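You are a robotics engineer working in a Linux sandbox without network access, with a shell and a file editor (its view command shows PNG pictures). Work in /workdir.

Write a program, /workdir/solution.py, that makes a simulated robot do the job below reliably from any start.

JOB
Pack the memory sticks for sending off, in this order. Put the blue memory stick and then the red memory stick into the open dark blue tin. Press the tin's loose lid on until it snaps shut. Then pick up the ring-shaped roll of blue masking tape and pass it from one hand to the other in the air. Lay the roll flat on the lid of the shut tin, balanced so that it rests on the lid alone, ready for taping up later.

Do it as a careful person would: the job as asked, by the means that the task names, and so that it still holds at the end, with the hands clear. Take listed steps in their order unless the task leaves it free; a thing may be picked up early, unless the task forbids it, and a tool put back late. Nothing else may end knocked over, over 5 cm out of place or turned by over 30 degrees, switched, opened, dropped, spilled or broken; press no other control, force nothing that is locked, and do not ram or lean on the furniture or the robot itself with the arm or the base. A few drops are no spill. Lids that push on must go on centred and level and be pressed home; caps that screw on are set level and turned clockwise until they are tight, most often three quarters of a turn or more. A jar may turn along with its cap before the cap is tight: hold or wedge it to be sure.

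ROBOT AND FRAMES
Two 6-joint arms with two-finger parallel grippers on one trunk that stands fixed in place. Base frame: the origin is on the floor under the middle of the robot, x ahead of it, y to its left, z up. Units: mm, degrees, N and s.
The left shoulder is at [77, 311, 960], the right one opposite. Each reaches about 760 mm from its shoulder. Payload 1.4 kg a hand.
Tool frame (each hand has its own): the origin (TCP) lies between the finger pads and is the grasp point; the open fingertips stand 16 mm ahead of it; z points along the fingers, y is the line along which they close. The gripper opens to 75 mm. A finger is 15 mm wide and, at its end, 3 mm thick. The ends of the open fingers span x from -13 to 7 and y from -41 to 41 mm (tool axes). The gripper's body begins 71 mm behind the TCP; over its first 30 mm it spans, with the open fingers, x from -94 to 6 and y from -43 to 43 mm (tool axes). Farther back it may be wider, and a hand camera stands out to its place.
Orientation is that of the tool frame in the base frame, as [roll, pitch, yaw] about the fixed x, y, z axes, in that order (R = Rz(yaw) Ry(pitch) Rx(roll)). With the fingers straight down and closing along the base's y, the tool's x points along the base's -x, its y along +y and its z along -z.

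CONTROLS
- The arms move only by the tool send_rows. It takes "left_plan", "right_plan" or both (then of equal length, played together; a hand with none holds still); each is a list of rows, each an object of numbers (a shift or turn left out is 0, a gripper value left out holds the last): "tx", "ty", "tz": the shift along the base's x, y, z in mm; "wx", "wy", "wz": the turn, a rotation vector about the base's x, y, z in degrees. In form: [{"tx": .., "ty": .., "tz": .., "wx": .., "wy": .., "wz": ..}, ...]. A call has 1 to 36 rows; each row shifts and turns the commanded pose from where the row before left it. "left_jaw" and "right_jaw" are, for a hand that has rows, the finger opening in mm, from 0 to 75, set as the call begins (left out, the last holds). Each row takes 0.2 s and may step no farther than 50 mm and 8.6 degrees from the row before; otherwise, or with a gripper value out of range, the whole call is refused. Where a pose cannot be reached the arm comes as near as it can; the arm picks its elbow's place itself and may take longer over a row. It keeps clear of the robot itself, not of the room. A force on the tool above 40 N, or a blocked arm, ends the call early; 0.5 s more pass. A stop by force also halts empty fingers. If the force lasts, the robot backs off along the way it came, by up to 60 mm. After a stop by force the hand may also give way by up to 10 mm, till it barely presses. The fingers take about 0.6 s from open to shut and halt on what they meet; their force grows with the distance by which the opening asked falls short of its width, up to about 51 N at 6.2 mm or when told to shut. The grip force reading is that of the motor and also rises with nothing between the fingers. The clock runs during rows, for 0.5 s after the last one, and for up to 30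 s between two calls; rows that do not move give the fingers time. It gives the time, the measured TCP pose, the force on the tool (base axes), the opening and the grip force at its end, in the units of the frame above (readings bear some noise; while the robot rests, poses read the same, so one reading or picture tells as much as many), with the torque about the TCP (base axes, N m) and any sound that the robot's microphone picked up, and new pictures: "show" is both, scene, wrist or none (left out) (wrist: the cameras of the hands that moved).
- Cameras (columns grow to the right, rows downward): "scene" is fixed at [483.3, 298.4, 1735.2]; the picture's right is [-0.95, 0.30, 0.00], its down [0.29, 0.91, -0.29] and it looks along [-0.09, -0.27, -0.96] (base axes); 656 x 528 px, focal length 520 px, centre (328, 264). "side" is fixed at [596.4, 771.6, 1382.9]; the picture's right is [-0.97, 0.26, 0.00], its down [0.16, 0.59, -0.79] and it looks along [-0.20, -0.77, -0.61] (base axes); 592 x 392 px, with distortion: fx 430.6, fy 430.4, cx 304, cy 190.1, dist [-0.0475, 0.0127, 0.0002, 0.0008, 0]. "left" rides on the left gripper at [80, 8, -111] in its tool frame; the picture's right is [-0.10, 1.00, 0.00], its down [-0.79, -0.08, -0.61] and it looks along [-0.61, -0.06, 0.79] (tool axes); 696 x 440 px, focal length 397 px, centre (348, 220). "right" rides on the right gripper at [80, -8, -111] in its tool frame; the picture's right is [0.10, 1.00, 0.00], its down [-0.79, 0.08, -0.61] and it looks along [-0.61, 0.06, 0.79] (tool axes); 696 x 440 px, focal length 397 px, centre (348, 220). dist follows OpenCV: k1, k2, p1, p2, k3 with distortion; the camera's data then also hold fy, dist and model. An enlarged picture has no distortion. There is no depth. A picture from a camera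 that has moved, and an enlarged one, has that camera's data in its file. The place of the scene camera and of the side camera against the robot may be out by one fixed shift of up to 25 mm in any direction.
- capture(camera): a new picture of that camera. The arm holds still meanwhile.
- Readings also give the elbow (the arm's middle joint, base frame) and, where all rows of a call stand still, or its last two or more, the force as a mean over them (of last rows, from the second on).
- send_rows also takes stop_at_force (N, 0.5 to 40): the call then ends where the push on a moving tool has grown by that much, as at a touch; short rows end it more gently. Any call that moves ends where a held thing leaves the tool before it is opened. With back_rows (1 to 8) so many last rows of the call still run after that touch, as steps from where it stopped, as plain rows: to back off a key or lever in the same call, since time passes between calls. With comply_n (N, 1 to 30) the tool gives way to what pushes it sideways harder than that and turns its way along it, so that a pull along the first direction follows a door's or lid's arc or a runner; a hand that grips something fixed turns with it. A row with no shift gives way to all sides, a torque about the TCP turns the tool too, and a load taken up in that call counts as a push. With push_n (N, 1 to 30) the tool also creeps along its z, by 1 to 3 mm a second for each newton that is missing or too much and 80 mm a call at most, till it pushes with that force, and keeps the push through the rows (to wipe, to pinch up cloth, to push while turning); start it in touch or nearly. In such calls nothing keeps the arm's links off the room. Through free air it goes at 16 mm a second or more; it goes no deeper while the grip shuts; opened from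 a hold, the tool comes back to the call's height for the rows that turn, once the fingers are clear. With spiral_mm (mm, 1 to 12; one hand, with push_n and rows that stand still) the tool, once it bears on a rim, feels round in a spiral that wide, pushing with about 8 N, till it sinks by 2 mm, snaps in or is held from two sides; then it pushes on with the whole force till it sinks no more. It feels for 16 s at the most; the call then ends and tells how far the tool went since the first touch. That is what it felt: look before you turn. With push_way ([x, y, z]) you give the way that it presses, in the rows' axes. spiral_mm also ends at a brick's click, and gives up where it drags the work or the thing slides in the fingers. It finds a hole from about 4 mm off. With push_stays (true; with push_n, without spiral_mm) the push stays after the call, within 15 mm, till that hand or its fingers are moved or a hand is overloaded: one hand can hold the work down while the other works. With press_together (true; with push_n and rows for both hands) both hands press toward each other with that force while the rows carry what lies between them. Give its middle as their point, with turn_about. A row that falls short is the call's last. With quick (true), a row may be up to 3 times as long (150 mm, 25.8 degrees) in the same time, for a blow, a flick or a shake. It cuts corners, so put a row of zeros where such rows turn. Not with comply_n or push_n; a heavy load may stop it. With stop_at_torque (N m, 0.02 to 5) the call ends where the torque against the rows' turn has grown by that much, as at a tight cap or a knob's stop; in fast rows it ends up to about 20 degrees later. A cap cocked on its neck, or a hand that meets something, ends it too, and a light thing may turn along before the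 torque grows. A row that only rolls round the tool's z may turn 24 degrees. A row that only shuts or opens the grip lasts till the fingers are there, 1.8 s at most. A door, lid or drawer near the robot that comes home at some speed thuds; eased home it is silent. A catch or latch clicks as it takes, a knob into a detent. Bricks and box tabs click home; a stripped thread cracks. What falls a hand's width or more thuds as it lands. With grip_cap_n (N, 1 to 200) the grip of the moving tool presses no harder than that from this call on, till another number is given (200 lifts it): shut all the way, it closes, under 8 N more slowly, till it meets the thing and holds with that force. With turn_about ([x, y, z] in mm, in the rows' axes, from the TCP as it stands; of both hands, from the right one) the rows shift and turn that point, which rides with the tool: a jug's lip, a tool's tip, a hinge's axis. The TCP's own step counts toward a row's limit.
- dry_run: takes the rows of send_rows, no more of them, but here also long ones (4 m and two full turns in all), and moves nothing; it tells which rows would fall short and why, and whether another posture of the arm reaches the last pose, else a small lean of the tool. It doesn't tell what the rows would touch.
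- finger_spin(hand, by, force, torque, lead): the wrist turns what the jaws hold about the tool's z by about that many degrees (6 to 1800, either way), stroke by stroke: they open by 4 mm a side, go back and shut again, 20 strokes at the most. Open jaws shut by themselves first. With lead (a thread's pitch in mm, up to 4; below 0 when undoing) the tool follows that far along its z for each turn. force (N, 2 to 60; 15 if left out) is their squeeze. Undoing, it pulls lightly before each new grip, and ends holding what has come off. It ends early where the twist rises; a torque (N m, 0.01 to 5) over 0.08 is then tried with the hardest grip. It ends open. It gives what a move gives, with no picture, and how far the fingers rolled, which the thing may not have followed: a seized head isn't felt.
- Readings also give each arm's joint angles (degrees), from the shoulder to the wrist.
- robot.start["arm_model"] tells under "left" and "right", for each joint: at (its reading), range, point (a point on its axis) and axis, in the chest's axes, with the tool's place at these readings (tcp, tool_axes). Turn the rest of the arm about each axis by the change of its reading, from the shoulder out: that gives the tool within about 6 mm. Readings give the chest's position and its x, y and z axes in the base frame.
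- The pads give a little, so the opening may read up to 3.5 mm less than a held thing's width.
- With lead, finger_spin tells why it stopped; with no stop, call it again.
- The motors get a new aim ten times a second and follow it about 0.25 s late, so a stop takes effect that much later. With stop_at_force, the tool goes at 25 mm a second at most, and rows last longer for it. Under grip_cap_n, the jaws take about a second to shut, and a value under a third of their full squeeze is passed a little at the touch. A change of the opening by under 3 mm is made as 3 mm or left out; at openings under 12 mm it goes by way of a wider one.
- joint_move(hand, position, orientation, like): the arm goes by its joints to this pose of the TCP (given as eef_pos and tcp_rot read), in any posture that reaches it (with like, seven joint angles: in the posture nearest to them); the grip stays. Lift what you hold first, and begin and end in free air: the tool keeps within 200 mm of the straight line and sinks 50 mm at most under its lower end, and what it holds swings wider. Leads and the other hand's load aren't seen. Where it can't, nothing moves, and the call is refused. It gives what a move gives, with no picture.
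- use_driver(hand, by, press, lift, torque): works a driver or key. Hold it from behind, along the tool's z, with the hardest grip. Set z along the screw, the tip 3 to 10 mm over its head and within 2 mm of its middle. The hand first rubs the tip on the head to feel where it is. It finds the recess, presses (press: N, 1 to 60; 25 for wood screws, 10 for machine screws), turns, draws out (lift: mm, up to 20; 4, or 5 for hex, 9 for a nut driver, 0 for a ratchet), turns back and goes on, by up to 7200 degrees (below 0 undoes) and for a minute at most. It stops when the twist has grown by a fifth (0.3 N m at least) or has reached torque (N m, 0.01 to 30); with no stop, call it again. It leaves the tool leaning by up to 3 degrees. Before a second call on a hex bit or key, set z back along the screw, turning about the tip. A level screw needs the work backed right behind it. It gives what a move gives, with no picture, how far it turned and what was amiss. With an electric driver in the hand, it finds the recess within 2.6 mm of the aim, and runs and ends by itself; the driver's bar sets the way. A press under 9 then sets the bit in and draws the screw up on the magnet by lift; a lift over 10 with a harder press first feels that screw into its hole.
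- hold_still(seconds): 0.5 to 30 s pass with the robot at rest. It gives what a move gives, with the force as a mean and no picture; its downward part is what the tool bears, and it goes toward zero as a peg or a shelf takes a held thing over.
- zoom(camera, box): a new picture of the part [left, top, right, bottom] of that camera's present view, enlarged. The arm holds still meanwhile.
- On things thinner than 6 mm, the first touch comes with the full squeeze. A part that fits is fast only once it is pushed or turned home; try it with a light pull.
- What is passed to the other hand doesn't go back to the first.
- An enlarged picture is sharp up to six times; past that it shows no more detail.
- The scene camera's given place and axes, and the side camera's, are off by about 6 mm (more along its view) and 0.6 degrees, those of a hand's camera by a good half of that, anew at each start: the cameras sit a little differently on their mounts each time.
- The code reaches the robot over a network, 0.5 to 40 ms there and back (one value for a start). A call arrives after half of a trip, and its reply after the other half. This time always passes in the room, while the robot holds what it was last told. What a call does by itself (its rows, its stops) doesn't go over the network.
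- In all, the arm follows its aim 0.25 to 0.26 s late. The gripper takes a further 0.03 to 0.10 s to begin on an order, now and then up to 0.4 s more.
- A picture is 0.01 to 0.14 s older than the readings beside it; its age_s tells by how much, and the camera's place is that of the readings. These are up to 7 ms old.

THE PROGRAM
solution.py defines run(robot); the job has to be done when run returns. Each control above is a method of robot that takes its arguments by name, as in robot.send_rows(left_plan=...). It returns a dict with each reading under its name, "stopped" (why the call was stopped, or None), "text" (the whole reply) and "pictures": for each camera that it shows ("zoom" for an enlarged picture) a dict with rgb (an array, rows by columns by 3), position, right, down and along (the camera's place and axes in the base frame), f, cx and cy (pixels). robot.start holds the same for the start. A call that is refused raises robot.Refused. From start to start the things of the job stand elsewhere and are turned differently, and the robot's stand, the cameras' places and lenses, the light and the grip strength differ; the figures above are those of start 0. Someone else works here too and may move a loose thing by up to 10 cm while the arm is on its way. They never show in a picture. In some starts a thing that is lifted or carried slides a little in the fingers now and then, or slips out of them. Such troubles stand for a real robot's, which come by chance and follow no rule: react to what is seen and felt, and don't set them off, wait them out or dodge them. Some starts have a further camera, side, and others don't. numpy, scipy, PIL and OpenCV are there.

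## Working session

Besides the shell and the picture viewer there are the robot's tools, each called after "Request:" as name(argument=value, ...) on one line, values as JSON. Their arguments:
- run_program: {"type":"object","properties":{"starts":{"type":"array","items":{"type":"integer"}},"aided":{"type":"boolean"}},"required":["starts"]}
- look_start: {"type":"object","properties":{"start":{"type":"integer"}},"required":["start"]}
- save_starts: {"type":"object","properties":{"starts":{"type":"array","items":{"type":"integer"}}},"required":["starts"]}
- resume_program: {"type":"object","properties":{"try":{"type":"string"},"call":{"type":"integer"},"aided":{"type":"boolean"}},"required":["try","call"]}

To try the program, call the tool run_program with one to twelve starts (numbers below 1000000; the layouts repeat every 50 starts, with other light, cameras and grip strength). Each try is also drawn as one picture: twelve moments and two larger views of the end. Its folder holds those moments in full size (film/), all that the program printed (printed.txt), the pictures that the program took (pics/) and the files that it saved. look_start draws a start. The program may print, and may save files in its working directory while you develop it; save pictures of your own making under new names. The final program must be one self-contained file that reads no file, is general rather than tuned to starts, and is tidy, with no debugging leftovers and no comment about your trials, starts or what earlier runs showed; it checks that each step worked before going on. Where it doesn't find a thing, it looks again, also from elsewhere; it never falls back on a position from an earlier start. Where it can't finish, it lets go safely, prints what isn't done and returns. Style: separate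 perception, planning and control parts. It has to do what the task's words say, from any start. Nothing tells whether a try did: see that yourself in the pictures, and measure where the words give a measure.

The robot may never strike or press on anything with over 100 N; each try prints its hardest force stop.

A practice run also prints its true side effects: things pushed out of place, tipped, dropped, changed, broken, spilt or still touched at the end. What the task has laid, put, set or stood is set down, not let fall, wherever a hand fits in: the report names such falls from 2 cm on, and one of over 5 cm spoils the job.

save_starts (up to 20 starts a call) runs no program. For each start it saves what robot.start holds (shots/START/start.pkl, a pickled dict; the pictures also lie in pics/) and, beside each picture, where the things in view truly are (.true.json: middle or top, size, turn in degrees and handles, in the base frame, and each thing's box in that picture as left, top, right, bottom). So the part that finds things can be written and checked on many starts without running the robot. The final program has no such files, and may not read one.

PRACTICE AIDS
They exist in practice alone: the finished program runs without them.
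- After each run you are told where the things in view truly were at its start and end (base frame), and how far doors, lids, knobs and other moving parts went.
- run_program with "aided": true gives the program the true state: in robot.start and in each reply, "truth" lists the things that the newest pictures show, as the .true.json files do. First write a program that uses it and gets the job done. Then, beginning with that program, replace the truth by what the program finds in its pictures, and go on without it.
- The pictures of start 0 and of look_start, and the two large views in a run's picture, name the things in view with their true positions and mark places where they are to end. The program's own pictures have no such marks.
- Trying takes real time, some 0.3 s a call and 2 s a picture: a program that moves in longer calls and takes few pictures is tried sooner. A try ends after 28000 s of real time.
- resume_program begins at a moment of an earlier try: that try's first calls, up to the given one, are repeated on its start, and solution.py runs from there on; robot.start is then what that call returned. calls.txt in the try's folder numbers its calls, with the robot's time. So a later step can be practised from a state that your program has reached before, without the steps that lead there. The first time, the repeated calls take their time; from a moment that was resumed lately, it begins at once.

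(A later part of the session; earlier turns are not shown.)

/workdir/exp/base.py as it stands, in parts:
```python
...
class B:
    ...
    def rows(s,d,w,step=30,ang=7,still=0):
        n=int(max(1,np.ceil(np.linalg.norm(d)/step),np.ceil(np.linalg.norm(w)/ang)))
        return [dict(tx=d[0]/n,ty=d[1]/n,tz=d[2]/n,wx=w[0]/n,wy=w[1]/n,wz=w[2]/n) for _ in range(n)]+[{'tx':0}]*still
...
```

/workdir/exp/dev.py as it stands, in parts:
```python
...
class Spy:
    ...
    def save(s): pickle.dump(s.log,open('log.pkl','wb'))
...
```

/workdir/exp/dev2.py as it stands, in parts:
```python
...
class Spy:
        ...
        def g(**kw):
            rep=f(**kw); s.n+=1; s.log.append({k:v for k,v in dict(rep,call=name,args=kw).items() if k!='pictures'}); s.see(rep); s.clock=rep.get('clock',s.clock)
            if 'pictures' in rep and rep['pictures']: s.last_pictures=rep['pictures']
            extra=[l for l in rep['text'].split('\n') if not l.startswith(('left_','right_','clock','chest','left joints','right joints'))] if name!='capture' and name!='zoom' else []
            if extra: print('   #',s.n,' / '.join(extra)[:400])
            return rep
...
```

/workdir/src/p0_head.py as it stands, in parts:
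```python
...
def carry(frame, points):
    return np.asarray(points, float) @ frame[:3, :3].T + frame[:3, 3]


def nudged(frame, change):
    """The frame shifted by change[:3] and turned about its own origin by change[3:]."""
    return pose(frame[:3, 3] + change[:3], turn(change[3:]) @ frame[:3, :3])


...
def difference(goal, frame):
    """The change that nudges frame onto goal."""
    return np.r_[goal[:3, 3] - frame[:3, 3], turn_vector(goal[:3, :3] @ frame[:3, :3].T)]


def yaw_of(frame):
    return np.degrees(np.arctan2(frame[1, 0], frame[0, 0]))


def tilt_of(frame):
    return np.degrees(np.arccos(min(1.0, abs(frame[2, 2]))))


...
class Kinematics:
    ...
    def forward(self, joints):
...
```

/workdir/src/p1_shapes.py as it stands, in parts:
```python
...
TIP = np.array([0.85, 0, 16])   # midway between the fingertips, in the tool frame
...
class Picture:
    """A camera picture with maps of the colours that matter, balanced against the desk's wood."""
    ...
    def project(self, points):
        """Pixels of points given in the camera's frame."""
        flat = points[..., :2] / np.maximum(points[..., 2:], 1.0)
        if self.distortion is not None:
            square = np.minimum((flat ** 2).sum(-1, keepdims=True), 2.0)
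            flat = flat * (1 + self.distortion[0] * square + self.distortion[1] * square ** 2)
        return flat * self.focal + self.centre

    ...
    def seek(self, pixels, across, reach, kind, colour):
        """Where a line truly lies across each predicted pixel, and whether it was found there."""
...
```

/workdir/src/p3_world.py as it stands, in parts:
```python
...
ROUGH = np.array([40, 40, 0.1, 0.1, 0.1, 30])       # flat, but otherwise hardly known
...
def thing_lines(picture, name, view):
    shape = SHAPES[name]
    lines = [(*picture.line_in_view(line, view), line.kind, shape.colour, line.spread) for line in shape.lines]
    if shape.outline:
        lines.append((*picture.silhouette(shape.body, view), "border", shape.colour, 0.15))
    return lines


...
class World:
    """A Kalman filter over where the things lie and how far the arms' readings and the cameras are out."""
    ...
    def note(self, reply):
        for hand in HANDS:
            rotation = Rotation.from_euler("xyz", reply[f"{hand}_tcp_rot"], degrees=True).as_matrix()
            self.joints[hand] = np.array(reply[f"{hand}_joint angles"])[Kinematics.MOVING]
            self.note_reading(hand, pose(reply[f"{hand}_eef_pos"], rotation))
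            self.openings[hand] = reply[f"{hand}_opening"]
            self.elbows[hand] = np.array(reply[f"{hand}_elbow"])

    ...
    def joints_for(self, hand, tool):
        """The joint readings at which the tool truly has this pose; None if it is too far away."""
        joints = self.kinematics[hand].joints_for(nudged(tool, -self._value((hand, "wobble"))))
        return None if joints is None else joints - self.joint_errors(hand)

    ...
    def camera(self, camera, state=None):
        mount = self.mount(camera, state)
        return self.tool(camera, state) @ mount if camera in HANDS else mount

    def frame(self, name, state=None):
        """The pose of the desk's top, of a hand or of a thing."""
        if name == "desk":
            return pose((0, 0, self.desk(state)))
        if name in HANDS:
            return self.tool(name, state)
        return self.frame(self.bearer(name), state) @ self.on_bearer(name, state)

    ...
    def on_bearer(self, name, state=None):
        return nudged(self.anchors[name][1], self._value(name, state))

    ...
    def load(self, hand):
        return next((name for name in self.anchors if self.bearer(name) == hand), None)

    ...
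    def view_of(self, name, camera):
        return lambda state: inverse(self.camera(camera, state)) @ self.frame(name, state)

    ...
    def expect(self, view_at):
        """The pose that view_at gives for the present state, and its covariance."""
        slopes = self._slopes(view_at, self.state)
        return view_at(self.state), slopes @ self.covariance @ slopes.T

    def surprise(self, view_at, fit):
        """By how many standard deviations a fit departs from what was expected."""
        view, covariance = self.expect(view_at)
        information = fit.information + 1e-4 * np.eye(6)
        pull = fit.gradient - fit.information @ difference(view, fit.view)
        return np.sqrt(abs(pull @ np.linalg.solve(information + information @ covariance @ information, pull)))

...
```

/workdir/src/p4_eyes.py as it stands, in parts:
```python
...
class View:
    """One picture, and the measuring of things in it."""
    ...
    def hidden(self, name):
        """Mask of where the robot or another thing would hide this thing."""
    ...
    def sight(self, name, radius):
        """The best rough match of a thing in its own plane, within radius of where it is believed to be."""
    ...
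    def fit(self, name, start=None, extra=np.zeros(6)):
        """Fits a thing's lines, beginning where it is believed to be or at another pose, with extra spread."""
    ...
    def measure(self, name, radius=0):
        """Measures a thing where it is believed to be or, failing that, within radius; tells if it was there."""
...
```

```bash
cd /workdir && cat runs/013_start0/out.txt | cut -c1-190 | head -130
```

```text
  find 3 scene roll [561.1 264.5 748.7] yaw -0.9 tilt 0.0 desk
  find 4 scene tin [465.6 -10.6 748.7] yaw 84.3 tilt 0.0 desk
  find 5 scene lid [ 510.9 -192.4  748.6] yaw 0.6 tilt 0.0 desk
  find 6 scene blue stick [498.3  84.8 748.6] yaw 90.6 tilt 0.0 desk
  find 8 scene red stick [ 512.  -274.3  748.6] yaw 90.6 tilt 0.0 desk
    10 r tin@desk ok sh1.0 0.58/113 0.87/156 d24.2/3.5 [453.4   4.1 752.2] yaw 84.0 tilt 0.1  ERR [-12.6   5.1   2.7] 0
PLAN #10 t=16 left blue stick -> tin [ 0. 12.  1.] yaw 0.0 tilt 0.0 pitch 17 open 72 merit 29 
     13 fingers NO
    13 l blue stick@desk ok sh1.0 1.00/73 d6.6/2.6 [487.8 102.7 751.7] yaw 90.4 tilt 0.0  ERR [-12.2   4.7   1.7] 0
    17 l blue stick@desk ok sh1.0 0.99/97 d3.2/1.1 [491.8 101.8 750.2] yaw 90.1 tilt 0.0  ERR [-8.2  3.8  0.2] 0
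    20 l blue stick@desk ok sh1.0 1.00/103 d1.2/0.5 [493.1 101.2 750.1] yaw 90.0 tilt 0.0  ERR [-6.9  3.2  0.1] 0
    23 l blue stick@desk ok sh1.0 1.00/104 d0.5/0.5 [494.  100.9 750.1] yaw 90.0 tilt 0.0  ERR [-6.   2.9  0.1] -0
    26 l blue stick@desk ok sh1.0 1.00/105 d0.2/0.3 [494.4 100.8 750.2] yaw 89.9 tilt 0.0  ERR [-5.5  2.8  0.2] -0
    29 l blue stick@desk ok sh1.0 1.00/103 d0.2/0.3 [494.9 100.6 750.2] yaw 89.9 tilt 0.0  ERR [-5.1  2.6  0.2] -0
  homed 29 [ 1.4 -0.3 -0.6 -0.1  0.  -0.1]
  down 30 [ 0.5 -1.6  0.1 -0.1  0.1  0.1] F [0.7, -0.3, 3.9]
  jaw 31 left 0 -> 55.1 grip 19.8 F [-1.9, 1.3, 4.0]
    33 l blue stick@left ok sh0.9 1.00/93 d1.7/2.1 [ 1.4  0.3 17.1] yaw 89.7 tilt 19.0  ERR [-5.1  3.   0.7] 1
    35 l blue stick@left ok sh0.8 1.00/93 d0.1/0.6 [ 1.4  0.3 17.2] yaw 89.5 tilt 19.6  ERR [-4.7  6.8 -0.4] 0
    35 l tin@desk ok sh0.7 0.72/100 0.76/105 d5.8/0.9 [462.9   2.2 749.5] yaw 83.0 tilt 0.1  ERR [-3.1  3.2  0. ] -1
    39 l blue stick@left ok sh0.8 0.91/85 d0.3/0.3 [ 1.3  0.3 17.5] yaw 89.7 tilt 19.5  ERR [-0.6  1.8  2.6] -0
    39 l tin@desk ok sh0.8 0.87/124 d3.5/0.9 [464.9   0.4 749.2] yaw 83.1 tilt 0.1  ERR [-1.1  1.4 -0.3] -1
    42 l blue stick@left ok sh0.8 0.63/59 0.18/18 d0.4/0.1 [ 1.1  0.2 17.8] yaw 89.7 tilt 19.3  ERR [-0.9  1.1 -0.1] -0
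    42 l tin@desk ok sh0.9 0.94/135 d0.7/0.2 [465.1   0.2 749.2] yaw 83.1 tilt 0.1  ERR [-0.9  1.2 -0.3] -1
  homed 42 [-0.2 -0.9 -0.4  0.1  0.2  0.1]
  down 43 [ 1.6  0.7 -3.4 -0.1  0.1  0.1] F [-0.9, 1.4, 2.8]
  jaw 44 left 63 -> 63.2 grip 0.4 F [-2.2, 1.3, 3.7]
FINISH 45 blue stick
    47 l tin@desk ok sh1.0 0.82/165 0.82/164 d5.1/1.2 [465.4   0.2 749.3] yaw 82.9 tilt 0.0  ERR [-2.6 -1.8 -0.2] -1
    47 l blue stick@tin NO sh1.0 0.42/29 0.58/42 d0.0/0.0 [ -0.8 -10.5   1. ] yaw -0.1 tilt 0.1  ERR [-2.3 -0.9 -3.7] -0
    47 l blue stick@tin NO sh1.0 0.42/29 0.58/42 d0.0/0.0 [ -0.8 -10.5   1. ] yaw -0.1 tilt 0.1  ERR [-2.3 -0.9 -3.7] -0
Trouble: the blue stick is not to be seen in the tin.
  find 54 scene blue stick [476.9  -1.5 750.3] yaw 82.6 tilt 0.0 tin
FINISH 54 blue stick
    56 l tin@desk ok sh1.0 0.92/183 d1.4/0.6 [465.8  -0.3 749.5] yaw 82.9 tilt 0.0  ERR [-2.2 -2.2  0. ] -1
    56 l blue stick@tin ok sh1.0 0.42/30 0.62/45 d2.8/0.1 [ -3.  -12.8   1. ] yaw -0.3 tilt 0.0  ERR [ 0.  -3.7 -3.5] -0
    56 l blue stick@tin ok sh1.0 0.64/46 0.62/45 d0.2/0.1 [ -3.  -12.7   1. ] yaw -0.4 tilt 0.0  ERR [-0.1 -3.6 -3.6] -0
PLAN #56 t=95 right red stick -> tin [ 0. 12.  1.] yaw 0.0 tilt 0.0 pitch 17 open 72 merit 29 
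     59 fingers NO
    59 r red stick@desk ok sh1.0 1.00/72 d5.3/0.6 [ 505.9 -263.   748.9] yaw 89.3 tilt 0.0  ERR [-4.1 -1.  -1.1] -1
    63 r red stick@desk ok sh1.0 1.00/97 d6.4/0.4 [ 504.9 -264.2  748.3] yaw 89.2 tilt 0.0  ERR [-5.1 -2.2 -1.7] -1
    66 r red stick@desk ok sh1.0 1.00/99 d0.6/0.5 [ 504.8 -264.6  748.1] yaw 89.2 tilt 0.0  ERR [-5.2 -2.6 -1.9] -1
  homed 66 [ 0.8  0.2  0.1  0.4 -0.2  0.2]
  down 67 [ 0.7  0.6 -0.2  0.1 -0.1 -0.1] F [0.3, 0.8, 4.0]
  jaw 68 right 0 -> 55.1 grip 15.6 F [-0.5, 0.4, 2.7]
    70 r red stick@right ok sh0.8 0.95/88 d1.3/1.9 [ 4.3  0.1 17.7] yaw 89.5 tilt 17.4  ERR [-4.  -4.2 -2.2] 0
    72 r red stick@right ok sh0.9 0.98/90 d0.2/1.4 [ 4.4  0.2 17.5] yaw 89.4 tilt 16.1  ERR [-4.3  1.4 -1.8] 1
    72 r tin@desk ok sh0.7 0.90/113 d8.3/1.6 [462.8  -3.4 748.6] yaw 82.5 tilt 0.1  ERR [-5.2 -5.4 -0.9] -1
    72 r blue stick@tin NO sh0.1 0.12/3 0.42/10 d0.0/0.0 [ -3.  -12.7   1. ] yaw -0.4 tilt 0.0  ERR [-3.  -7.  -4.4] -1
    76 r red stick@right ok sh0.8 0.99/92 d0.2/0.5 [ 4.4  0.2 17.3] yaw 89.5 tilt 15.5  ERR [-3.4 -5.7 -0.6] -0
    76 r tin@desk ok sh0.7 0.94/149 d1.9/1.0 [462.6  -3.8 748.5] yaw 82.5 tilt 0.1  ERR [-5.4 -5.8 -1. ] -1
    76 r blue stick@tin NO sh0.0 0.00/0 d0.0/0.0 [ -3.  -12.7   1. ] yaw -0.4 tilt 0.0  ERR [-3.2 -7.4 -4.5] -1
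    79 r red stick@right ok sh0.8 0.99/92 d0.2/0.2 [ 4.5  0.1 17.2] yaw 89.5 tilt 15.2  ERR [-4.5 -5.8  0.2] -1
    79 r tin@desk ok sh0.7 0.95/152 d0.3/0.2 [462.6  -3.9 748.5] yaw 82.5 tilt 0.1  ERR [-5.4 -5.9 -1. ] -1
    79 r blue stick@tin NO sh0.0 0.00/0 0.56/24 d0.0/0.0 [ -3.  -12.7   1. ] yaw -0.4 tilt 0.0  ERR [-3.2 -7.5 -4.5] -1
  homed 79 [-0.6 -0.6 -1.4 -0.1  0.3  0.2]
  down 80 [ 1.3 -0.7 -3.3 -0.   0.1 -0.3] F [2.6, 1.4, 5.0]
  jaw 81 right 63 -> 63.2 grip 0.0 F [-0.4, 0.4, 0.5]
FINISH 82 red stick
    84 r tin@desk ok sh1.0 0.90/179 d2.4/1.0 [462.6  -3.6 748.8] yaw 82.5 tilt 0.1  ERR [-5.4 -8.6 -0.7] -1
    84 r blue stick@tin ok sh1.0 0.71/47 0.97/64 d15.3/179.7 [ 12.3 -12.3   0.7] yaw 179.3 tilt 2.0  ERR [-1.7  6.1 -4.5] -1
    84 r red stick@tin ok sh0.8 0.57/39 0.62/43 d16.5/175.7 [16.3  9.4 -1.7] yaw -175.6 tilt 8.2  ERR [ 1.   8.6 -6.9] 3
    84 r red stick@tin ok sh1.0 0.96/64 d6.1/7.3 [19.5  7.7 -6.5] yaw -175.8 tilt 15.0  ERR [  3.4  11.1 -11.8] 3
PLAN #84 t=146 right lid -> tin [ 0.  0. 18.] yaw 0.0 tilt 0.0 pitch 17 open 75.0 merit 29 
    86 r lid@desk ok sh1.0 0.77/217 0.91/259 d6.6/1.0 [ 501.2 -185.2  749.3] yaw -1.4 tilt 0.1  ERR [-8.8 -5.2 -0.2] -1
    90 r lid@desk ok sh1.0 0.89/293 d0.6/0.6 [ 501.2 -185.4  749.3] yaw -1.4 tilt 0.1  ERR [-8.8 -5.4 -0.2] -1
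  homed 90 [0.6 0.7 1.  0.2 0.1 0.2]
  down 91 [ 2.3  0.2  0.5  0.2 -0.3 -0.2] F [-6.0, -1.8, 4.1]
  jaw 92 right 0 -> 60.1 grip 18.8 F [-1.0, 0.3, 3.6]
    94 r lid@right ok sh0.8 0.76/230 0.75/229 d1.0/0.6 [ 2.  -0.1 17.4] yaw -179.7 tilt 17.0  ERR [-7.2 -6.8 -0.4] -1
    96 r lid@right ok sh0.8 0.83/256 0.86/261 d0.2/0.2 [ 2.1 -0.1 17.2] yaw -179.8 tilt 17.1  ERR [-6.1 -0.8  1.4] -1
    96 r tin@desk ok sh1.0 0.65/117 1.00/178 d8.7/1.6 [460.8  -4.6 749.4] yaw 82.0 tilt 0.1  ERR [-7.2 -9.6 -0.1] -1
    96 r blue stick@tin ok sh1.0 0.91/67 d7.3/5.4 [ 8.7 -9.5  6.5] yaw 176.8 tilt 6.9  ERR [-6.9  2.1  1.8] -4
    96 r red stick@tin ok sh1.0 0.66/49 0.72/50 d7.7/1.4 [27.3  7.1 -6.1] yaw -176.4 tilt 15.1  ERR [  3.5  17.8 -11. ] 2
    100 r lid@right ok sh0.8 0.76/231 d0.1/0.0 [ 2.1 -0.1 17.2] yaw -179.8 tilt 17.2  ERR [-6.  -9.4  0.4] -2
    100 r tin@desk ok sh0.3 0.71/37 d4.2/0.3 [461.3  -4.2 748.9] yaw 82.0 tilt 0.1  ERR [-6.7 -9.2 -0.6] -1
    100 r blue stick@tin NO sh0.0 0.00/0 d0.0/0.0 [ 8.7 -9.5  6.5] yaw 176.8 tilt 6.9  ERR [-6.4  2.5  1.3] -4
    100 r red stick@tin NO sh0.0 0.00/0 d0.0/0.0 [27.3  7.1 -6.2] yaw -176.3 tilt 15.1  ERR [  4.   18.3 -11.5] 2
    103 r lid@right ok sh0.8 0.81/247 d0.0/0.0 [ 2.2 -0.1 17.1] yaw -179.8 tilt 17.2  ERR [ -7.1 -10.4  -2.7] -1
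    103 r tin@desk ok sh0.3 0.98/57 d2.4/0.2 [461.2  -4.2 749. ] yaw 82.0 tilt 0.1  ERR [-6.8 -9.2 -0.5] -1
    103 r blue stick@tin NO sh0.0 0.00/0 d0.0/0.0 [ 8.7 -9.5  6.5] yaw 176.8 tilt 6.9  ERR [-6.5  2.5  1.5] -4
    103 r red stick@tin NO sh0.0 0.00/0 d0.0/0.0 [27.2  7.1 -6.1] yaw -176.3 tilt 15.1  ERR [  3.9  18.2 -11.3] 2
    106 r lid@right ok sh0.8 0.82/251 d0.0/0.0 [ 2.2 -0.1 17.1] yaw -179.8 tilt 17.2  ERR [-7.  -9.8 -0.6] -1
    106 r tin@desk ok sh0.3 0.97/56 d0.5/0.3 [461.1  -4.3 749. ] yaw 82.0 tilt 0.1  ERR [-6.9 -9.3 -0.5] -1
    106 r blue stick@tin NO sh0.0 0.00/0 d0.0/0.0 [ 8.7 -9.5  6.5] yaw 176.8 tilt 6.9  ERR [-6.5  2.4  1.5] -4
    106 r red stick@tin NO sh0.0 0.00/0 d0.0/0.0 [27.2  7.1 -6.1] yaw -176.4 tilt 15.1  ERR [  3.8  18.1 -11.3] 2
    109 r lid@right ok sh0.8 0.81/248 d0.0/0.0 [ 2.2 -0.1 17.1] yaw -179.8 tilt 17.2  ERR [ -6.9 -10.   -0.3] -1
    109 r tin@desk ok sh0.3 0.95/54 d0.9/0.3 [461.1  -4.4 749. ] yaw 82.0 tilt 0.1  ERR [-6.9 -9.4 -0.5] -1
    109 r blue stick@tin NO sh0.0 0.00/0 d0.0/0.0 [ 8.7 -9.5  6.5] yaw 176.8 tilt 6.9  ERR [-6.6  2.3  1.4] -4
    109 r red stick@tin NO sh0.0 0.00/0 d0.0/0.0 [27.2  7.1 -6.1] yaw -176.4 tilt 15.1  ERR [  3.7  18.1 -11.3] 2
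  homed 109 [ 0.5 -0.4  1.1  0.1 -0.3  0. ]
  down 110 [ 0.1 -0.5 -1.   0.2 -0.  -0.3] F [0.7, 1.0, 3.8]
  jaw 111 right 75.0 -> 74.9 grip 0.2 F [1.0, 0.3, 1.4]
FINISH 112 lid
    114 r lid@tin ok sh1.0 0.98/275 d2.4/1.9 [ 0.9  0.7 18.8] yaw -0.1 tilt 1.8  ERR [ -8.5 -10.3  -0.8] -2
    118 r lid@tin ok sh0.9 0.89/257 d2.2/0.6 [ 1.1  0.3 18.7] yaw -0.2 tilt 1.5  ERR [ -7.9 -10.   -1.3] -2
  homed 118 [ 0.2  0.3 -0.6  0.1 -0.2  0. ]
  down 119 [ 0.1 -0.   0.1  0.1  0.  -0.1] F [-0.3, -0.5, 1.8]
Trouble: the lid does not sit as it should.
PLAN #130 t=224 left lid -> tin [ 0.  0. 18.] yaw 0.0 tilt 0.0 pitch 17 open 75.0 merit 29 
    132 l lid@desk NO sh1.0 0.51/145 0.33/84 d0.0/0.0 [461.   -3.  767.2] yaw 81.7 tilt 1.5  ERR [-12.9 -14.    0.7] -2
Trouble: the lid is not where it was.
  find 137 scene lid [469.1   7.6 766.5] yaw 82.0 tilt 0.1 tin
FINISH 137 lid
    139 r lid@tin ok sh1.0 0.71/202 0.72/203 d7.2/1.0 [12.6 -6.  18. ] yaw 0.0 tilt 0.0  ERR [-4.9 -3.4 -0.1] -2
Trouble: the lid does not sit as it should.
PLAN #141 t=256 left lid -> tin [ 0.  0. 18.] yaw 0.0 tilt 0.0 pitch 17 open 75.0 merit 23 
    143 l lid@desk ok sh1.0 0.79/225 0.39/103 d3.8/2.0 [469.1   7.1 766. ] yaw 81.8 tilt 1.8  ERR [-4.9 -4.  -0.5] -2
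    147 l lid@desk ok sh1.0 0.85/292 d2.2/0.5 [469.1   7.1 766.2] yaw 81.8 tilt 1.7  ERR [-4.8 -3.9 -0.3] -2
    150 l lid@desk ok sh1.0 0.84/288 d1.1/0.2 [469.1   7.2 766.2] yaw 81.9 tilt 1.7  ERR [-4.8 -3.8 -0.3] -2
  homed 150 [ 0.7  0.8 -1.4  0.1 -0.1  0. ]
  down 151 [-0.6 -0.2  2.1  0.1  0.2 -0.1] F [0.0, -1.2, 2.8]
  jaw 152 left 0 -> 60.3 grip 17.0 F [-7.0, 3.0, 0.6]
    154 l lid@left ok sh0.8 0.78/237 0.18/55 d1.3/0.2 [-1.   0.2 11.4] yaw -0.1 tilt 16.8  ERR [-3.1 -2.3 -0.4] -2
    156 l lid@left ok sh0.8 0.79/239 0.80/241 d0.1/0.0 [-1.   0.2 11.3] yaw -0.1 tilt 16.8  ERR [-6.6  2.3 -2.1] -2
    156 l tin@desk ok sh1.0 0.87/176 d9.9/6.5 [464.9  -7.3 740.8] yaw 84.8 tilt 5.8  ERR [ -7.3 -14.1  -8.7] 2
    156 l blue stick@tin NO sh1.0 0.58/51 0.50/37 d0.0/0.0 [ 8.7 -9.5  6.5] yaw 176.8 tilt 6.9  ERR [-7.4 -2.2 -5.7] -1
    156 l red stick@tin ok sh0.6 0.76/39 0.79/52 d27.3/171.4 [ 0.2  9.8 -2.5] yaw -2.5 tilt 14.9  ERR [ -2.8 -13.1 -15.9] -2
    160 l lid@left ok sh0.8 0.71/216 d0.0/0.0 [-1.   0.2 11.3] yaw -0.1 tilt 16.8  ERR [-2.7 -2.8  1.2] -2
    160 l tin@desk NO sh0.3 0.27/15 d0.0/0.0 [464.9  -7.3 740.9] yaw 84.8 tilt 5.8  ERR [ -7.3 -14.1  -8.7] 2
    160 l blue stick@tin NO sh0.0 0.00/0 d0.0/0.0 [ 8.7 -9.5  6.5] yaw 176.8 tilt 6.9  ERR [-7.4 -2.2 -5.7] -1
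    160 l red stick@tin NO sh0.1 0.67/12 d0.0/0.0 [ 0.2  9.8 -2.5] yaw -2.5 tilt 14.9  ERR [ -2.8 -13.1 -15.9] -2
  homed 160 [ 0.  -0.3 -2.  -0.1  0.   0.1]
  down 161 [  0.1  -0.8 -12.2  -0.   -0.1  -0.3] F [1.6, -0.9, 6.6]
Trouble: the left hand met something on its way down.
    163 l lid@left ok sh0.8 0.72/218 d0.0/0.0 [-1.   0.2 11.3] yaw -0.1 tilt 16.7  ERR [-2.1 -2.9  1.7] -2
    167 l lid@left ok sh0.8 0.63/192 0.70/214 d0.6/0.9 [-0.4  0.2 11.4] yaw -0.3 tilt 15.9  ERR [-2.7 -2.3 -0.4] -1
    170 l lid@left ok sh0.8 0.70/212 0.70/214 d0.1/0.1 [-0.4  0.2 11.5] yaw -0.3 tilt 15.8  ERR [-3.2 -2.4 -1.3] -1
    173 l lid@left ok sh0.8 0.69/212 0.69/209 d0.0/0.0 [-0.4  0.1 11.5] yaw -0.3 tilt 15.8  ERR [-3.2 -3.3 -1.2] -1
  homed 173 [ 0.2 -0.6 -2.   0.  -0.1  0. ]
```

```bash
cd /workdir && cat > lg.py <<'E'
import pickle,sys,numpy as np
np.set_printoptions(precision=1,suppress=True,linewidth=200)
L=pickle.load(open(f'runs/{sys.argv[1]}/log.pkl','rb')); a,b=int(sys.argv[2]),int(sys.argv[3]); h=sys.argv[4] if len(sys.argv)>4 else 'right'
want=sys.argv[5].split(',') if len(sys.argv)>5 else ['tin','tin lid']
for i in range(a,min(b+1,len(L))):
    r=L[i]; s=f"{i} {r['call'][:4]}"
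    if h+'_eef_pos' in r: s+=f" t{r['clock']} {np.array(r[h+'_eef_pos'])} F{np.array(r[h+'_contact_force'])} o{r[h+'_opening']} g{r[h+'_gripper_force']} {r.get('heard') or ''} {r['stopped'] or ''}"
    for t in r.get('truth') or []:
        if t['name'] in want: s+=f" | {t['name'][-5:]} {np.array(t['centre']).astype(int)} y{t['yaw']:.0f} t{t['tilt']} {t['foot_top_z']}"
    print(s)
E
python3 lg.py 013_start0 108 133; ls runs/013_start0/pics | head -100 | tr '\n' ' '
```

```text
108 send t188.9 [466.6  11.2 802.3] F[-3.5 -1.9 -0.5] o60.1 g18.4   | tin [468   5 758] y83 t0 [750.0, 767.0] | n lid [468   6 781] y83 t0 [779.0, 783.0]
109 capt | tin [468   5 758] y83 t0 [750.0, 767.0] | n lid [468   6 781] y83 t0 [779.0, 783.0]
110 send t191.6 [467.9  12.1 790.5] F[0.7 1.  3.8] o60.1 g17.7   | tin [468   5 758] y83 t0 [750.0, 767.0] | n lid [469   7 770] y84 t1 [768.0, 772.0]
111 send t193.1 [468.7  12.4 788.4] F[1.  0.3 1.4] o74.9 g0.2   | tin [468   5 758] y83 t0 [750.0, 767.0] | n lid [469   7 770] y84 t0 [768.0, 771.0]
112 send t194.7 [469.9  14.  818.4] F[ 3.6  2.1 -3.3] o74.9 g0.1   | tin [468   5 758] y83 t0 [750.0, 767.0] | n lid [469   7 770] y84 t0 [768.0, 771.0]
113 send t197.7 [441.   -5.8 846.9] F[ 1.1 -0.5  0.7] o74.9 g0.0   | tin [468   5 758] y83 t0 [750.0, 767.0] | n lid [469   7 770] y84 t0 [768.0, 771.0]
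114 capt | tin [468   5 758] y83 t0 [750.0, 767.0] | n lid [469   7 770] y84 t0 [768.0, 771.0]
115 send t199.7 [469.1  17.8 819.7] F[-10.4  -7.2  -0.4] o39.0 g0.1   | tin [468   5 758] y83 t0 [750.0, 767.0] | n lid [469   7 770] y84 t0 [768.0, 771.0]
116 send t201.5 [464.2  12.  801. ] F[-10.7  -7.9   0.4] o0.0 g9.7   | tin [468   5 758] y83 t0 [750.0, 767.0] | n lid [469   7 770] y84 t0 [768.0, 771.0]
117 send t204.2 [466.3  14.6 807.8] F[ 2.2  2.1 -0.3] o0.0 g9.8   | tin [468   5 758] y83 t0 [750.0, 767.0] | n lid [469   7 770] y84 t0 [768.0, 771.0]
118 capt | tin [468   5 758] y83 t0 [750.0, 767.0] | n lid [469   7 770] y84 t0 [768.0, 771.0]
119 send t206.1 [467.3  15.1 792.9] F[-0.3 -0.5  1.8] o0.0 g9.8   | tin [468   5 758] y83 t0 [750.0, 767.0] | n lid [469   7 770] y84 t0 [768.0, 771.0]
120 send t207.1 [467.1  15.9 791.7] F[8.9 6.1 5.6] o0.0 g10.0   | tin [468   5 758] y83 t0 [750.0, 767.0] | n lid [469   7 770] y84 t0 [768.0, 771.0]
121 send t208.0 [467.9  16.3 789.1] F[0.6 0.  7.7] o0.0 g9.7   | tin [468   5 758] y83 t0 [750.0, 767.0] | n lid [469   7 768] y84 t0 [767.0, 770.0]
122 send t208.9 [468.3  16.6 788.5] F[-0.1  1.  10.9] o0.0 g9.4   | tin [468   5 758] y83 t0 [750.0, 767.0] | n lid [470   8 768] y84 t0 [767.0, 770.0]
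123 send t209.8 [468.7  17.  787.5] F[-2.9 -1.1 14.2] o0.0 g10.0   | tin [469   5 758] y83 t0 [750.0, 767.0] | n lid [470   8 768] y84 t0 [767.0, 770.0]
124 send t210.8 [469.2  17.6 787.1] F[-2.5 -1.6 15.1] o0.0 g9.4   | tin [469   5 758] y83 t0 [750.0, 767.0] | n lid [471   9 768] y84 t0 [767.0, 770.0]
125 send t211.7 [469.7  18.  786.4] F[-5.5 -4.2 19.5] o0.0 g9.8   | tin [469   6 758] y83 t0 [750.0, 767.0] | n lid [471   9 768] y84 t0 [767.0, 770.0]
126 send t212.6 [471.1  18.  785.7] F[-5.7 -4.7 21.2] o0.0 g9.9   | tin [470   6 758] y83 t0 [750.0, 767.0] | n lid [472  10 768] y84 t0 [766.0, 770.0]
127 send t213.5 [471.8  19.1 784.8] F[-6.1 -4.9 25.4] o0.0 g9.9   | tin [470   6 758] y83 t0 [750.0, 767.0] | n lid [473  11 768] y84 t0 [766.0, 769.0]
128 send t215.5 [472.1  18.8 816.5] F[-1.  -0.3 -3.1] o0.0 g10.0   | tin [471   6 758] y83 t0 [750.0, 767.0] | n lid [474  11 768] y84 t0 [767.0, 770.0]
129 send t217.6 [465.   13.  866.4] F[ 0.3 -1.1 -2.6] o0.0 g10.3   | tin [471   6 758] y83 t0 [750.0, 767.0] | n lid [474  11 768] y84 t0 [767.0, 770.0]
130 send t223.5 [ 256.2 -463.2  965. ] F[ 5.7 -3.4  2.1] o0.0 g9.8   | tin [471   6 758] y83 t0 [750.0, 767.0] | n lid [474  11 768] y84 t0 [767.0, 770.0]
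131 send t230.5 [ 255.8 -463.1  964.9] F[ 2.5 -1.1  0.5] o0.0 g9.7   | tin [471   6 758] y83 t0 [750.0, 767.0] | n lid [474  11 768] y84 t0 [767.0, 770.0]
132 capt | tin [471   6 758] y83 t0 [750.0, 767.0] | n lid [474  11 768] y84 t0 [767.0, 770.0]
133 send t233.2 [ 255.7 -463.1  964.8] F[ 2.1 -0.9  0.9] o0.0 g9.8   | tin [471   6 758] y83 t0 [750.0, 767.0] | n lid [474  11 768] y84 t0 [767.0, 770.0]
000_left.json 000_left.png 000_right.json 000_right.png 000_scene.json 000_scene.png 000_side.json 000_side.png 002_scene.json 002_scene.png 003_zoom.json 003_zoom.png 004_zoom.json 004_zoom.png 005_zoom.json 005_zoom.png 006_zoom.json 006_zoom.png 007_zoom.json 007_zoom.png 008_zoom.json 008_zoom.png 011_right.json 011_right.png 016_left.json 016_left.png 021_left.json 021_left.png 024_left.json 024_left.png 028_left.json 028_left.png 032_left.json 032_left.png 035_left.json 035_left.png 040_left.json 040_left.png 043_left.json 043_left.png 048_left.json 048_left.png 051_left.json 051_left.png 058_left.json 058_left.png 062_scene.json 062_scene.png 063_zoom.json 063_zoom.png 064_zoom.json 064_zoom.png 065_zoom.json 065_zoom.png 066_zoom.json 066_zoom.png 069_left.json 069_left.png 073_right.json 073_right.png 078_right.json 078_right.png 082_right.json 082_right.png 087_right.json 087_right.png 089_right.json 089_right.png 094_right.json 094_right.png 098_right.json 098_right.png 104_right.json 104_right.png 106_right.json 106_right.png 111_right.json 111_right.png 116_right.json 116_right.png 118_right.json 118_right.png 123_right.json 123_right.png 126_right.json 126_right.png 130_right.json 130_right.png 133_right.json 133_right.png 139_right.json 139_right.png 144_right.json 144_right.png 160_left.json 160_left.png 163_scene.json 163_scene.png 164_zoom.json 164_zoom.png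 
```

```bash
cd /workdir && cat > t19.py <<'E'
from t17 import *
L=pickle.load(open('runs/013_start0/log.pkl','rb')); W=World(L[0]); h='right'; K=W.kinematics[h]
cmd=W.readings[h]; rows=[]
for i,r in enumerate(L[1:],1):
    if r['call']!='send_rows': continue
    for row in r['args'].get(h+'_plan',[]): cmd=nudged(cmd,np.array([row[k] for k in ('tx','ty','tz','wx','wy','wz')]))
    W.note(r)
    if h+'_plan' not in r['args']: continue
    q=W.joints[h]; qc=K.joints_for(cmd); T=K.forward(q)
    J=np.array([difference(K.forward(q+0.01*u),T)/0.01 for u in np.eye(6)])  # per deg: mm, deg
    tau=J[:,:3]@np.array(r[h+'_contact_force'])*57.3/1000+J[:,3:]@np.array(r[h+'_moment'])
    rows.append((qc-q,tau))
    if 116<=i<=128: print(i,np.round(qc-q,2).tolist(),np.round(tau,2).tolist())
D,T=map(np.array,zip(*rows))
for j in range(6):
    k=np.polyfit(D[:,j],T[:,j],1); print(j,'Nm/deg',np.round(k,3).tolist(),'res',round(np.std(T[:,j]-np.polyval(k,D[:,j])),3))
E
python3 t19.py
```

```text
116 [-0.15, -0.01, 0.03, -0.14, -0.2, 0.04] [0.23, 1.81, 3.58, 3.13, -0.04, -0.06]
117 [0.07, -0.36, 0.13, -0.13, 0.21, -0.02] [0.15, -0.33, -0.79, -0.75, -0.07, 0.03]
119 [0.06, 0.72, 0.67, -0.68, 0.08, -0.01] [-0.12, -0.75, -0.27, 0.15, 0.01, 0.01]
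120 [-0.02, 1.44, 1.32, -1.95, 0.06, -0.1] [-0.31, -4.39, -4.42, -2.51, 0.07, -0.05]
121 [-0.0, 2.09, 1.76, -2.84, 0.07, -0.08] [-0.18, -3.71, -1.98, -0.05, 0.05, -0.02]
122 [-0.03, 2.93, 2.3, -4.13, -0.03, -0.11] [0.45, -5.26, -2.77, -0.05, -0.14, 0.03]
123 [-0.04, 3.8, 2.71, -5.3, -0.03, -0.11] [0.5, -6.22, -2.53, 0.82, -0.17, 0.02]
124 [-0.06, 4.84, 2.9, -6.33, -0.03, -0.13] [0.14, -6.67, -2.78, 0.79, -0.04, 0.02]
125 [-0.06, 5.97, 2.86, -7.22, -0.03, -0.13] [0.02, -8.11, -2.7, 1.74, 0.02, 0.02]
126 [0.04, 7.0, 2.99, -8.18, -0.03, -0.14] [-0.21, -8.89, -3.02, 1.82, 0.06, 0.09]
127 [-0.01, 7.9, 3.33, -9.32, -0.04, -0.19] [-0.1, -10.87, -3.96, 1.89, 0.02, 0.04]
128 [0.04, -1.05, -0.78, 0.56, 0.01, -0.04] [0.2, 1.71, 1.12, 0.31, -0.11, 0.03]
0 Nm/deg [-1.007, -0.036] res 0.257
1 Nm/deg [-1.254, -0.087] res 1.158
2 Nm/deg [-1.306, 0.363] res 1.157
3 Nm/deg [-0.135, 0.1] res 1.068
4 Nm/deg [0.112, -0.01] res 0.111
5 Nm/deg [-0.112, -0.018] res 0.087
```

```bash
cd /workdir && python3 -c "
from PIL import Image
ims=[Image.open(f'runs/013_start0/pics/{n}.png') for n in ('016_left','058_left','104_right','160_left')]
M=Image.new('RGB',(1392,880))
for k,im in enumerate(ims): M.paste(im,(k%2*696,k//2*440))
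M.save('/tmp/m.png')"
```

```text
(no output)
```

View /tmp/m.png

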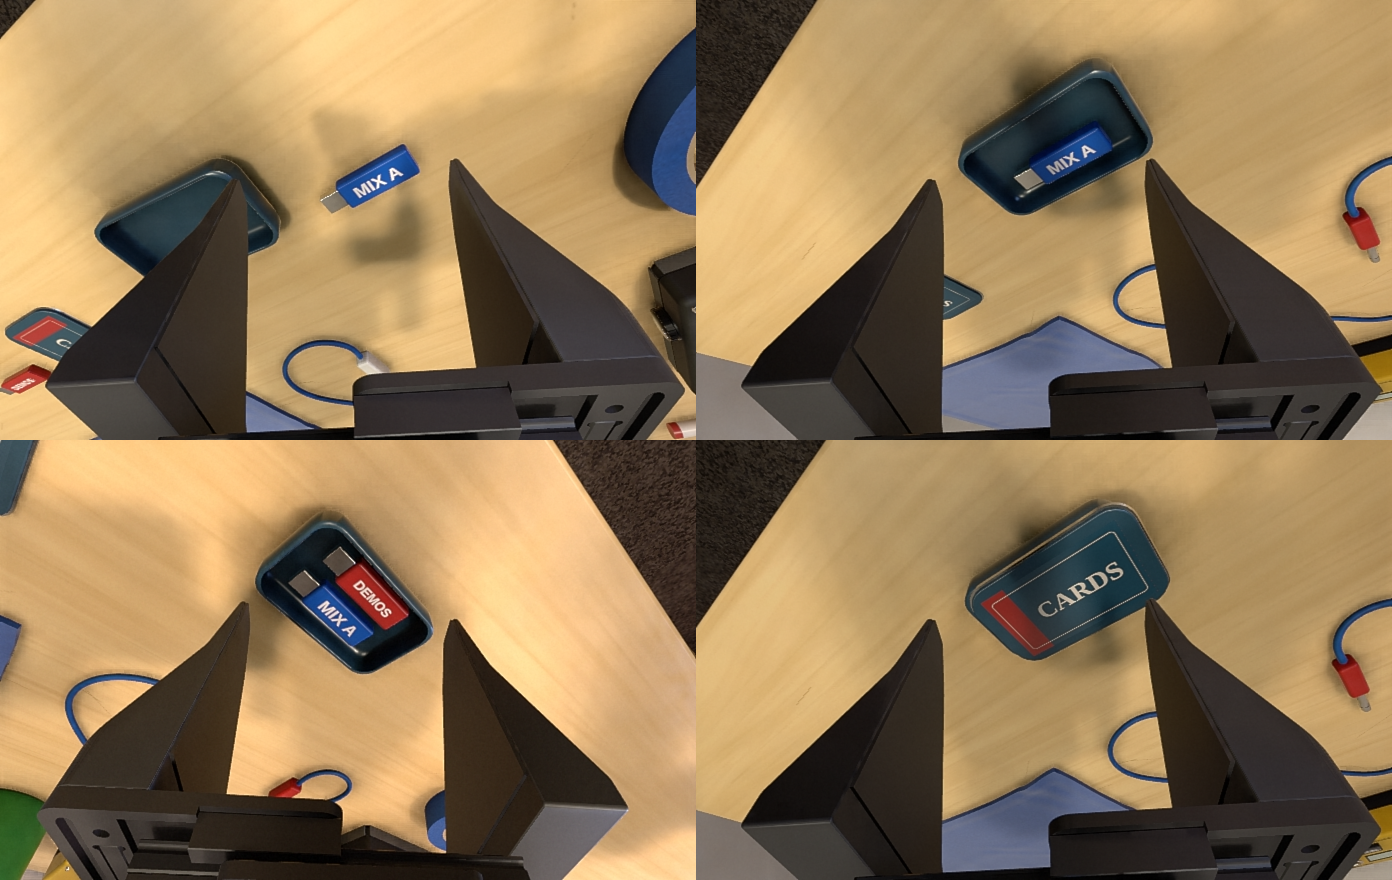

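```bash
cd /workdir && cat >> t19.py <<'E'
    
Ks=np.radians([80,80,80,10,10,10.]); FR=np.array([0.25,0.78,0.6,0.35,0.2,0.3])
W=World(L[0]); cmd=W.readings[h]
for i,r in enumerate(L[1:128],1):
    if r['call']!='send_rows': continue
    for row in r['args'].get(h+'_plan',[]): cmd=nudged(cmd,np.array([row[k] for k in ('tx','ty','tz','wx','wy','wz')]))
    W.note(r)
    if i<121: continue
    q=W.joints[h]; dq=K.joints_for(cmd)-q; tip=lambda q:carry(K.forward(q),TIP)
    J=np.array([(tip(q+0.01*u)-tip(q))/0.01 for u in np.eye(6)])*57.3/1000
    tau=Ks*(dq-np.clip(dq,-FR,FR)); F,res,*_=np.linalg.lstsq(J/np.array([1,1,1,.2,.2,.2])[:,None],tau/np.array([1,1,1,.2,.2,.2]),rcond=None)
    print(i,F,np.round(tau-J@F,2).tolist(),r[h+'_contact_force'],r[h+'_moment'])
print(J.round(3).tolist())
E
python3 t19.py | tail -8
cat > rp.py <<'E'
# replay a measurement: rp.py run file [radius]
import pickle,sys,glob
for f in ('p0_head','p1_shapes','p2_find','p3_world','p4_eyes','p5_plan'): exec(open(f'src/{f}.py').read())
np.set_printoptions(precision=1,suppress=True,linewidth=170)
def loadm(run,n,name):
    snap,cam,pics,name,radius=pickle.load(open(glob.glob(f'runs/{run}/m{int(n):03d}_{name}*.pkl')[0],'rb'))
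    W=World(pickle.load(open(f'runs/{run}/log.pkl','rb'))[0]); W.__dict__.update(pickle.loads(snap))
    return View(W,cam,Picture(pics[cam])),name,radius
def draw(V,name,views,zoom=3):
    P=V.picture; hid=V.hidden(name); im=P.rgb.copy(); im[hid>0]*=0.6
    im=cv2.resize(im.astype(np.uint8),None,fx=zoom,fy=zoom,interpolation=cv2.INTER_CUBIC); allp=[]
    for view,col in views:
        for pts,across,kind,colour,sp in thing_lines(P,name,view):
            px=P.project(carry(view,pts)); allp.append(px)
            if not len(px): continue
            t,found=P.seek(px,across,2.5,kind,colour)
            for p,f in zip(px,found): cv2.circle(im,tuple((p*zoom).astype(int).tolist()),2 if f else 1,col if f else (255,0,255),-1)
    a=np.vstack(allp); lo=np.maximum(a.min(0)-25,0)*zoom; hi=(a.max(0)+25)*zoom
    return im[int(lo[1]):int(hi[1]),int(lo[0]):int(hi[0])]
def sheet(ims,out='/tmp/m.png',width=1400):
    rows=[[]]; 
    for im in ims:
        if sum(i.shape[1] for i in rows[-1])+im.shape[1]>width and rows[-1]: rows.append([])
        rows[-1].append(im)
    M=np.zeros((sum(max(i.shape[0] for i in r) for r in rows),max(sum(i.shape[1] for i in r) for r in rows),3),np.uint8); y=0
    for r in rows:
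        x=0
        for i in r: M[y:y+i.shape[0],x:x+i.shape[1]]=i; x+=i.shape[1]
        y+=max(i.shape[0] for i in r)
    cv2.imwrite(out,M[...,::-1])
if __name__=='__main__':
    ims=[]
    for a in sys.argv[2:]:
        run=sys.argv[1]
        if '/' in a: run,a=a.split('/')
        V,name,radius=loadm(run,*a.split(':')); W=V.world; va=W.view_of(name,V.camera); v0=va(None); f=V.fit(name)
        print(a,name,'plain',round(f.support,2),f.count,'surprise',round(W.surprise(va,f),1),difference(W.camera(V.camera)@f.view,W.frame(name)),'sd',np.sqrt(np.diag(W.expect(va)[1])))
        if radius:
            s=V.sight(name,radius); g=V.fit(name,s.frame,ROUGH); print('   sight',round(s.score,2),difference(s.frame,W.frame(name)),round(g.support,2),g.count,'surprise',round(W.surprise(va,g),1))
        ok=V.measure(name,radius); print('   ->',ok,W.on_bearer(name)[:3,3],round(yaw_of(W.on_bearer(name))),round(tilt_of(W.on_bearer(name)),1))
        ims.append(draw(V,name,[(va(None) if ok else f.view,(0,255,0))],2))
    sheet(ims)
E
python3 rp.py 013_start0 156:tin 35:tin 47:tin 10:tin
```

```text
121 [ 1.5  1.2 -5.2] [-0.01, -0.42, 0.84, -0.03, -0.0, 0.0] [0.6, 0.0, 7.7] [-0.11, 0.15, 0.01]
122 [ 2.3  1.9 -8.3] [-0.02, -0.55, 1.11, -0.04, -0.0, 0.0] [-0.1, 1.0, 10.9] [-0.16, 0.19, 0.01]
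123 [  3.1   2.5 -11.2] [-0.02, -0.61, 1.22, -0.04, -0.0, 0.0] [-2.9, -1.1, 14.2] [-0.2, 0.26, 0.03]
124 [  3.9   3.1 -14.2] [-0.03, -0.49, 0.98, -0.03, -0.0, 0.0] [-2.5, -1.6, 15.1] [-0.22, 0.25, 0.0]
125 [  4.7   3.7 -17.1] [-0.04, -0.21, 0.43, -0.01, -0.0, 0.01] [-5.5, -4.2, 19.5] [-0.28, 0.3, -0.01]
126 [  5.5   4.3 -20. ] [-0.04, -0.06, 0.12, -0.0, -0.0, 0.01] [-5.7, -4.7, 21.2] [-0.27, 0.32, -0.09]
127 [  6.3   5.  -22.9] [-0.05, -0.07, 0.14, -0.0, -0.0, 0.01] [-6.1, -4.9, 25.4] [-0.3, 0.37, -0.03]
[[-0.321, 0.414, 0.0], [-0.151, -0.117, -0.504], [-0.247, -0.19, -0.269], [-0.205, -0.158, -0.023], [0.112, -0.144, -0.001], [-0.028, 0.035, 0.0]]
156:tin tin plain 0.87 176 surprise 9.5 [ 2.7 -2.7 -8.7  5.5 -1.5  2.7] sd [4.1 3.5 3.5 0.8 2.2 1.7]
   sight 0.65 [-1.3 15.8 -0.  -0.   0.   3.3] 0.78 133 surprise 7.0
   -> True [464.9  -7.3  -7.5] 85 5.8
35:tin tin plain 0.72 100 surprise 2.9 [-1.5  4.7 -3.2 -0.1  1.   0.3] sd [2.2 2.3 2.  0.7 0.7 0.5]
   sight 0.55 [-1.4  5.2 -0.   0.  -0.  -0.1] 0.76 105 surprise 2.6
   -> True [462.9   2.2   0. ] 83 0.1
47:tin tin plain 0.82 165 surprise 2.9 [ 2.1  4.6  0.1  0.9 -0.2  0.8] sd [2.1 2.3 2.  0.6 0.5 0.5]
   sight 0.98 [ 1.6  4.8 -0.  -0.   0.   0.5] 0.82 164 surprise 3.0
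   -> True [465.4   0.2   0. ] 83 0.0
10:tin tin plain 0.58 113 surprise 5.3 [-9.8  0.5 17.4  5.8  2.9  2.3] sd [14.1 11.8 11.4  1.5  2.1  2.4]
   sight 0.88 [ 3.9 28.8 -0.   0.   0.   0. ] 0.87 156 surprise 3.1
   -> True [453.4   4.1   0. ] 84 0.1
```

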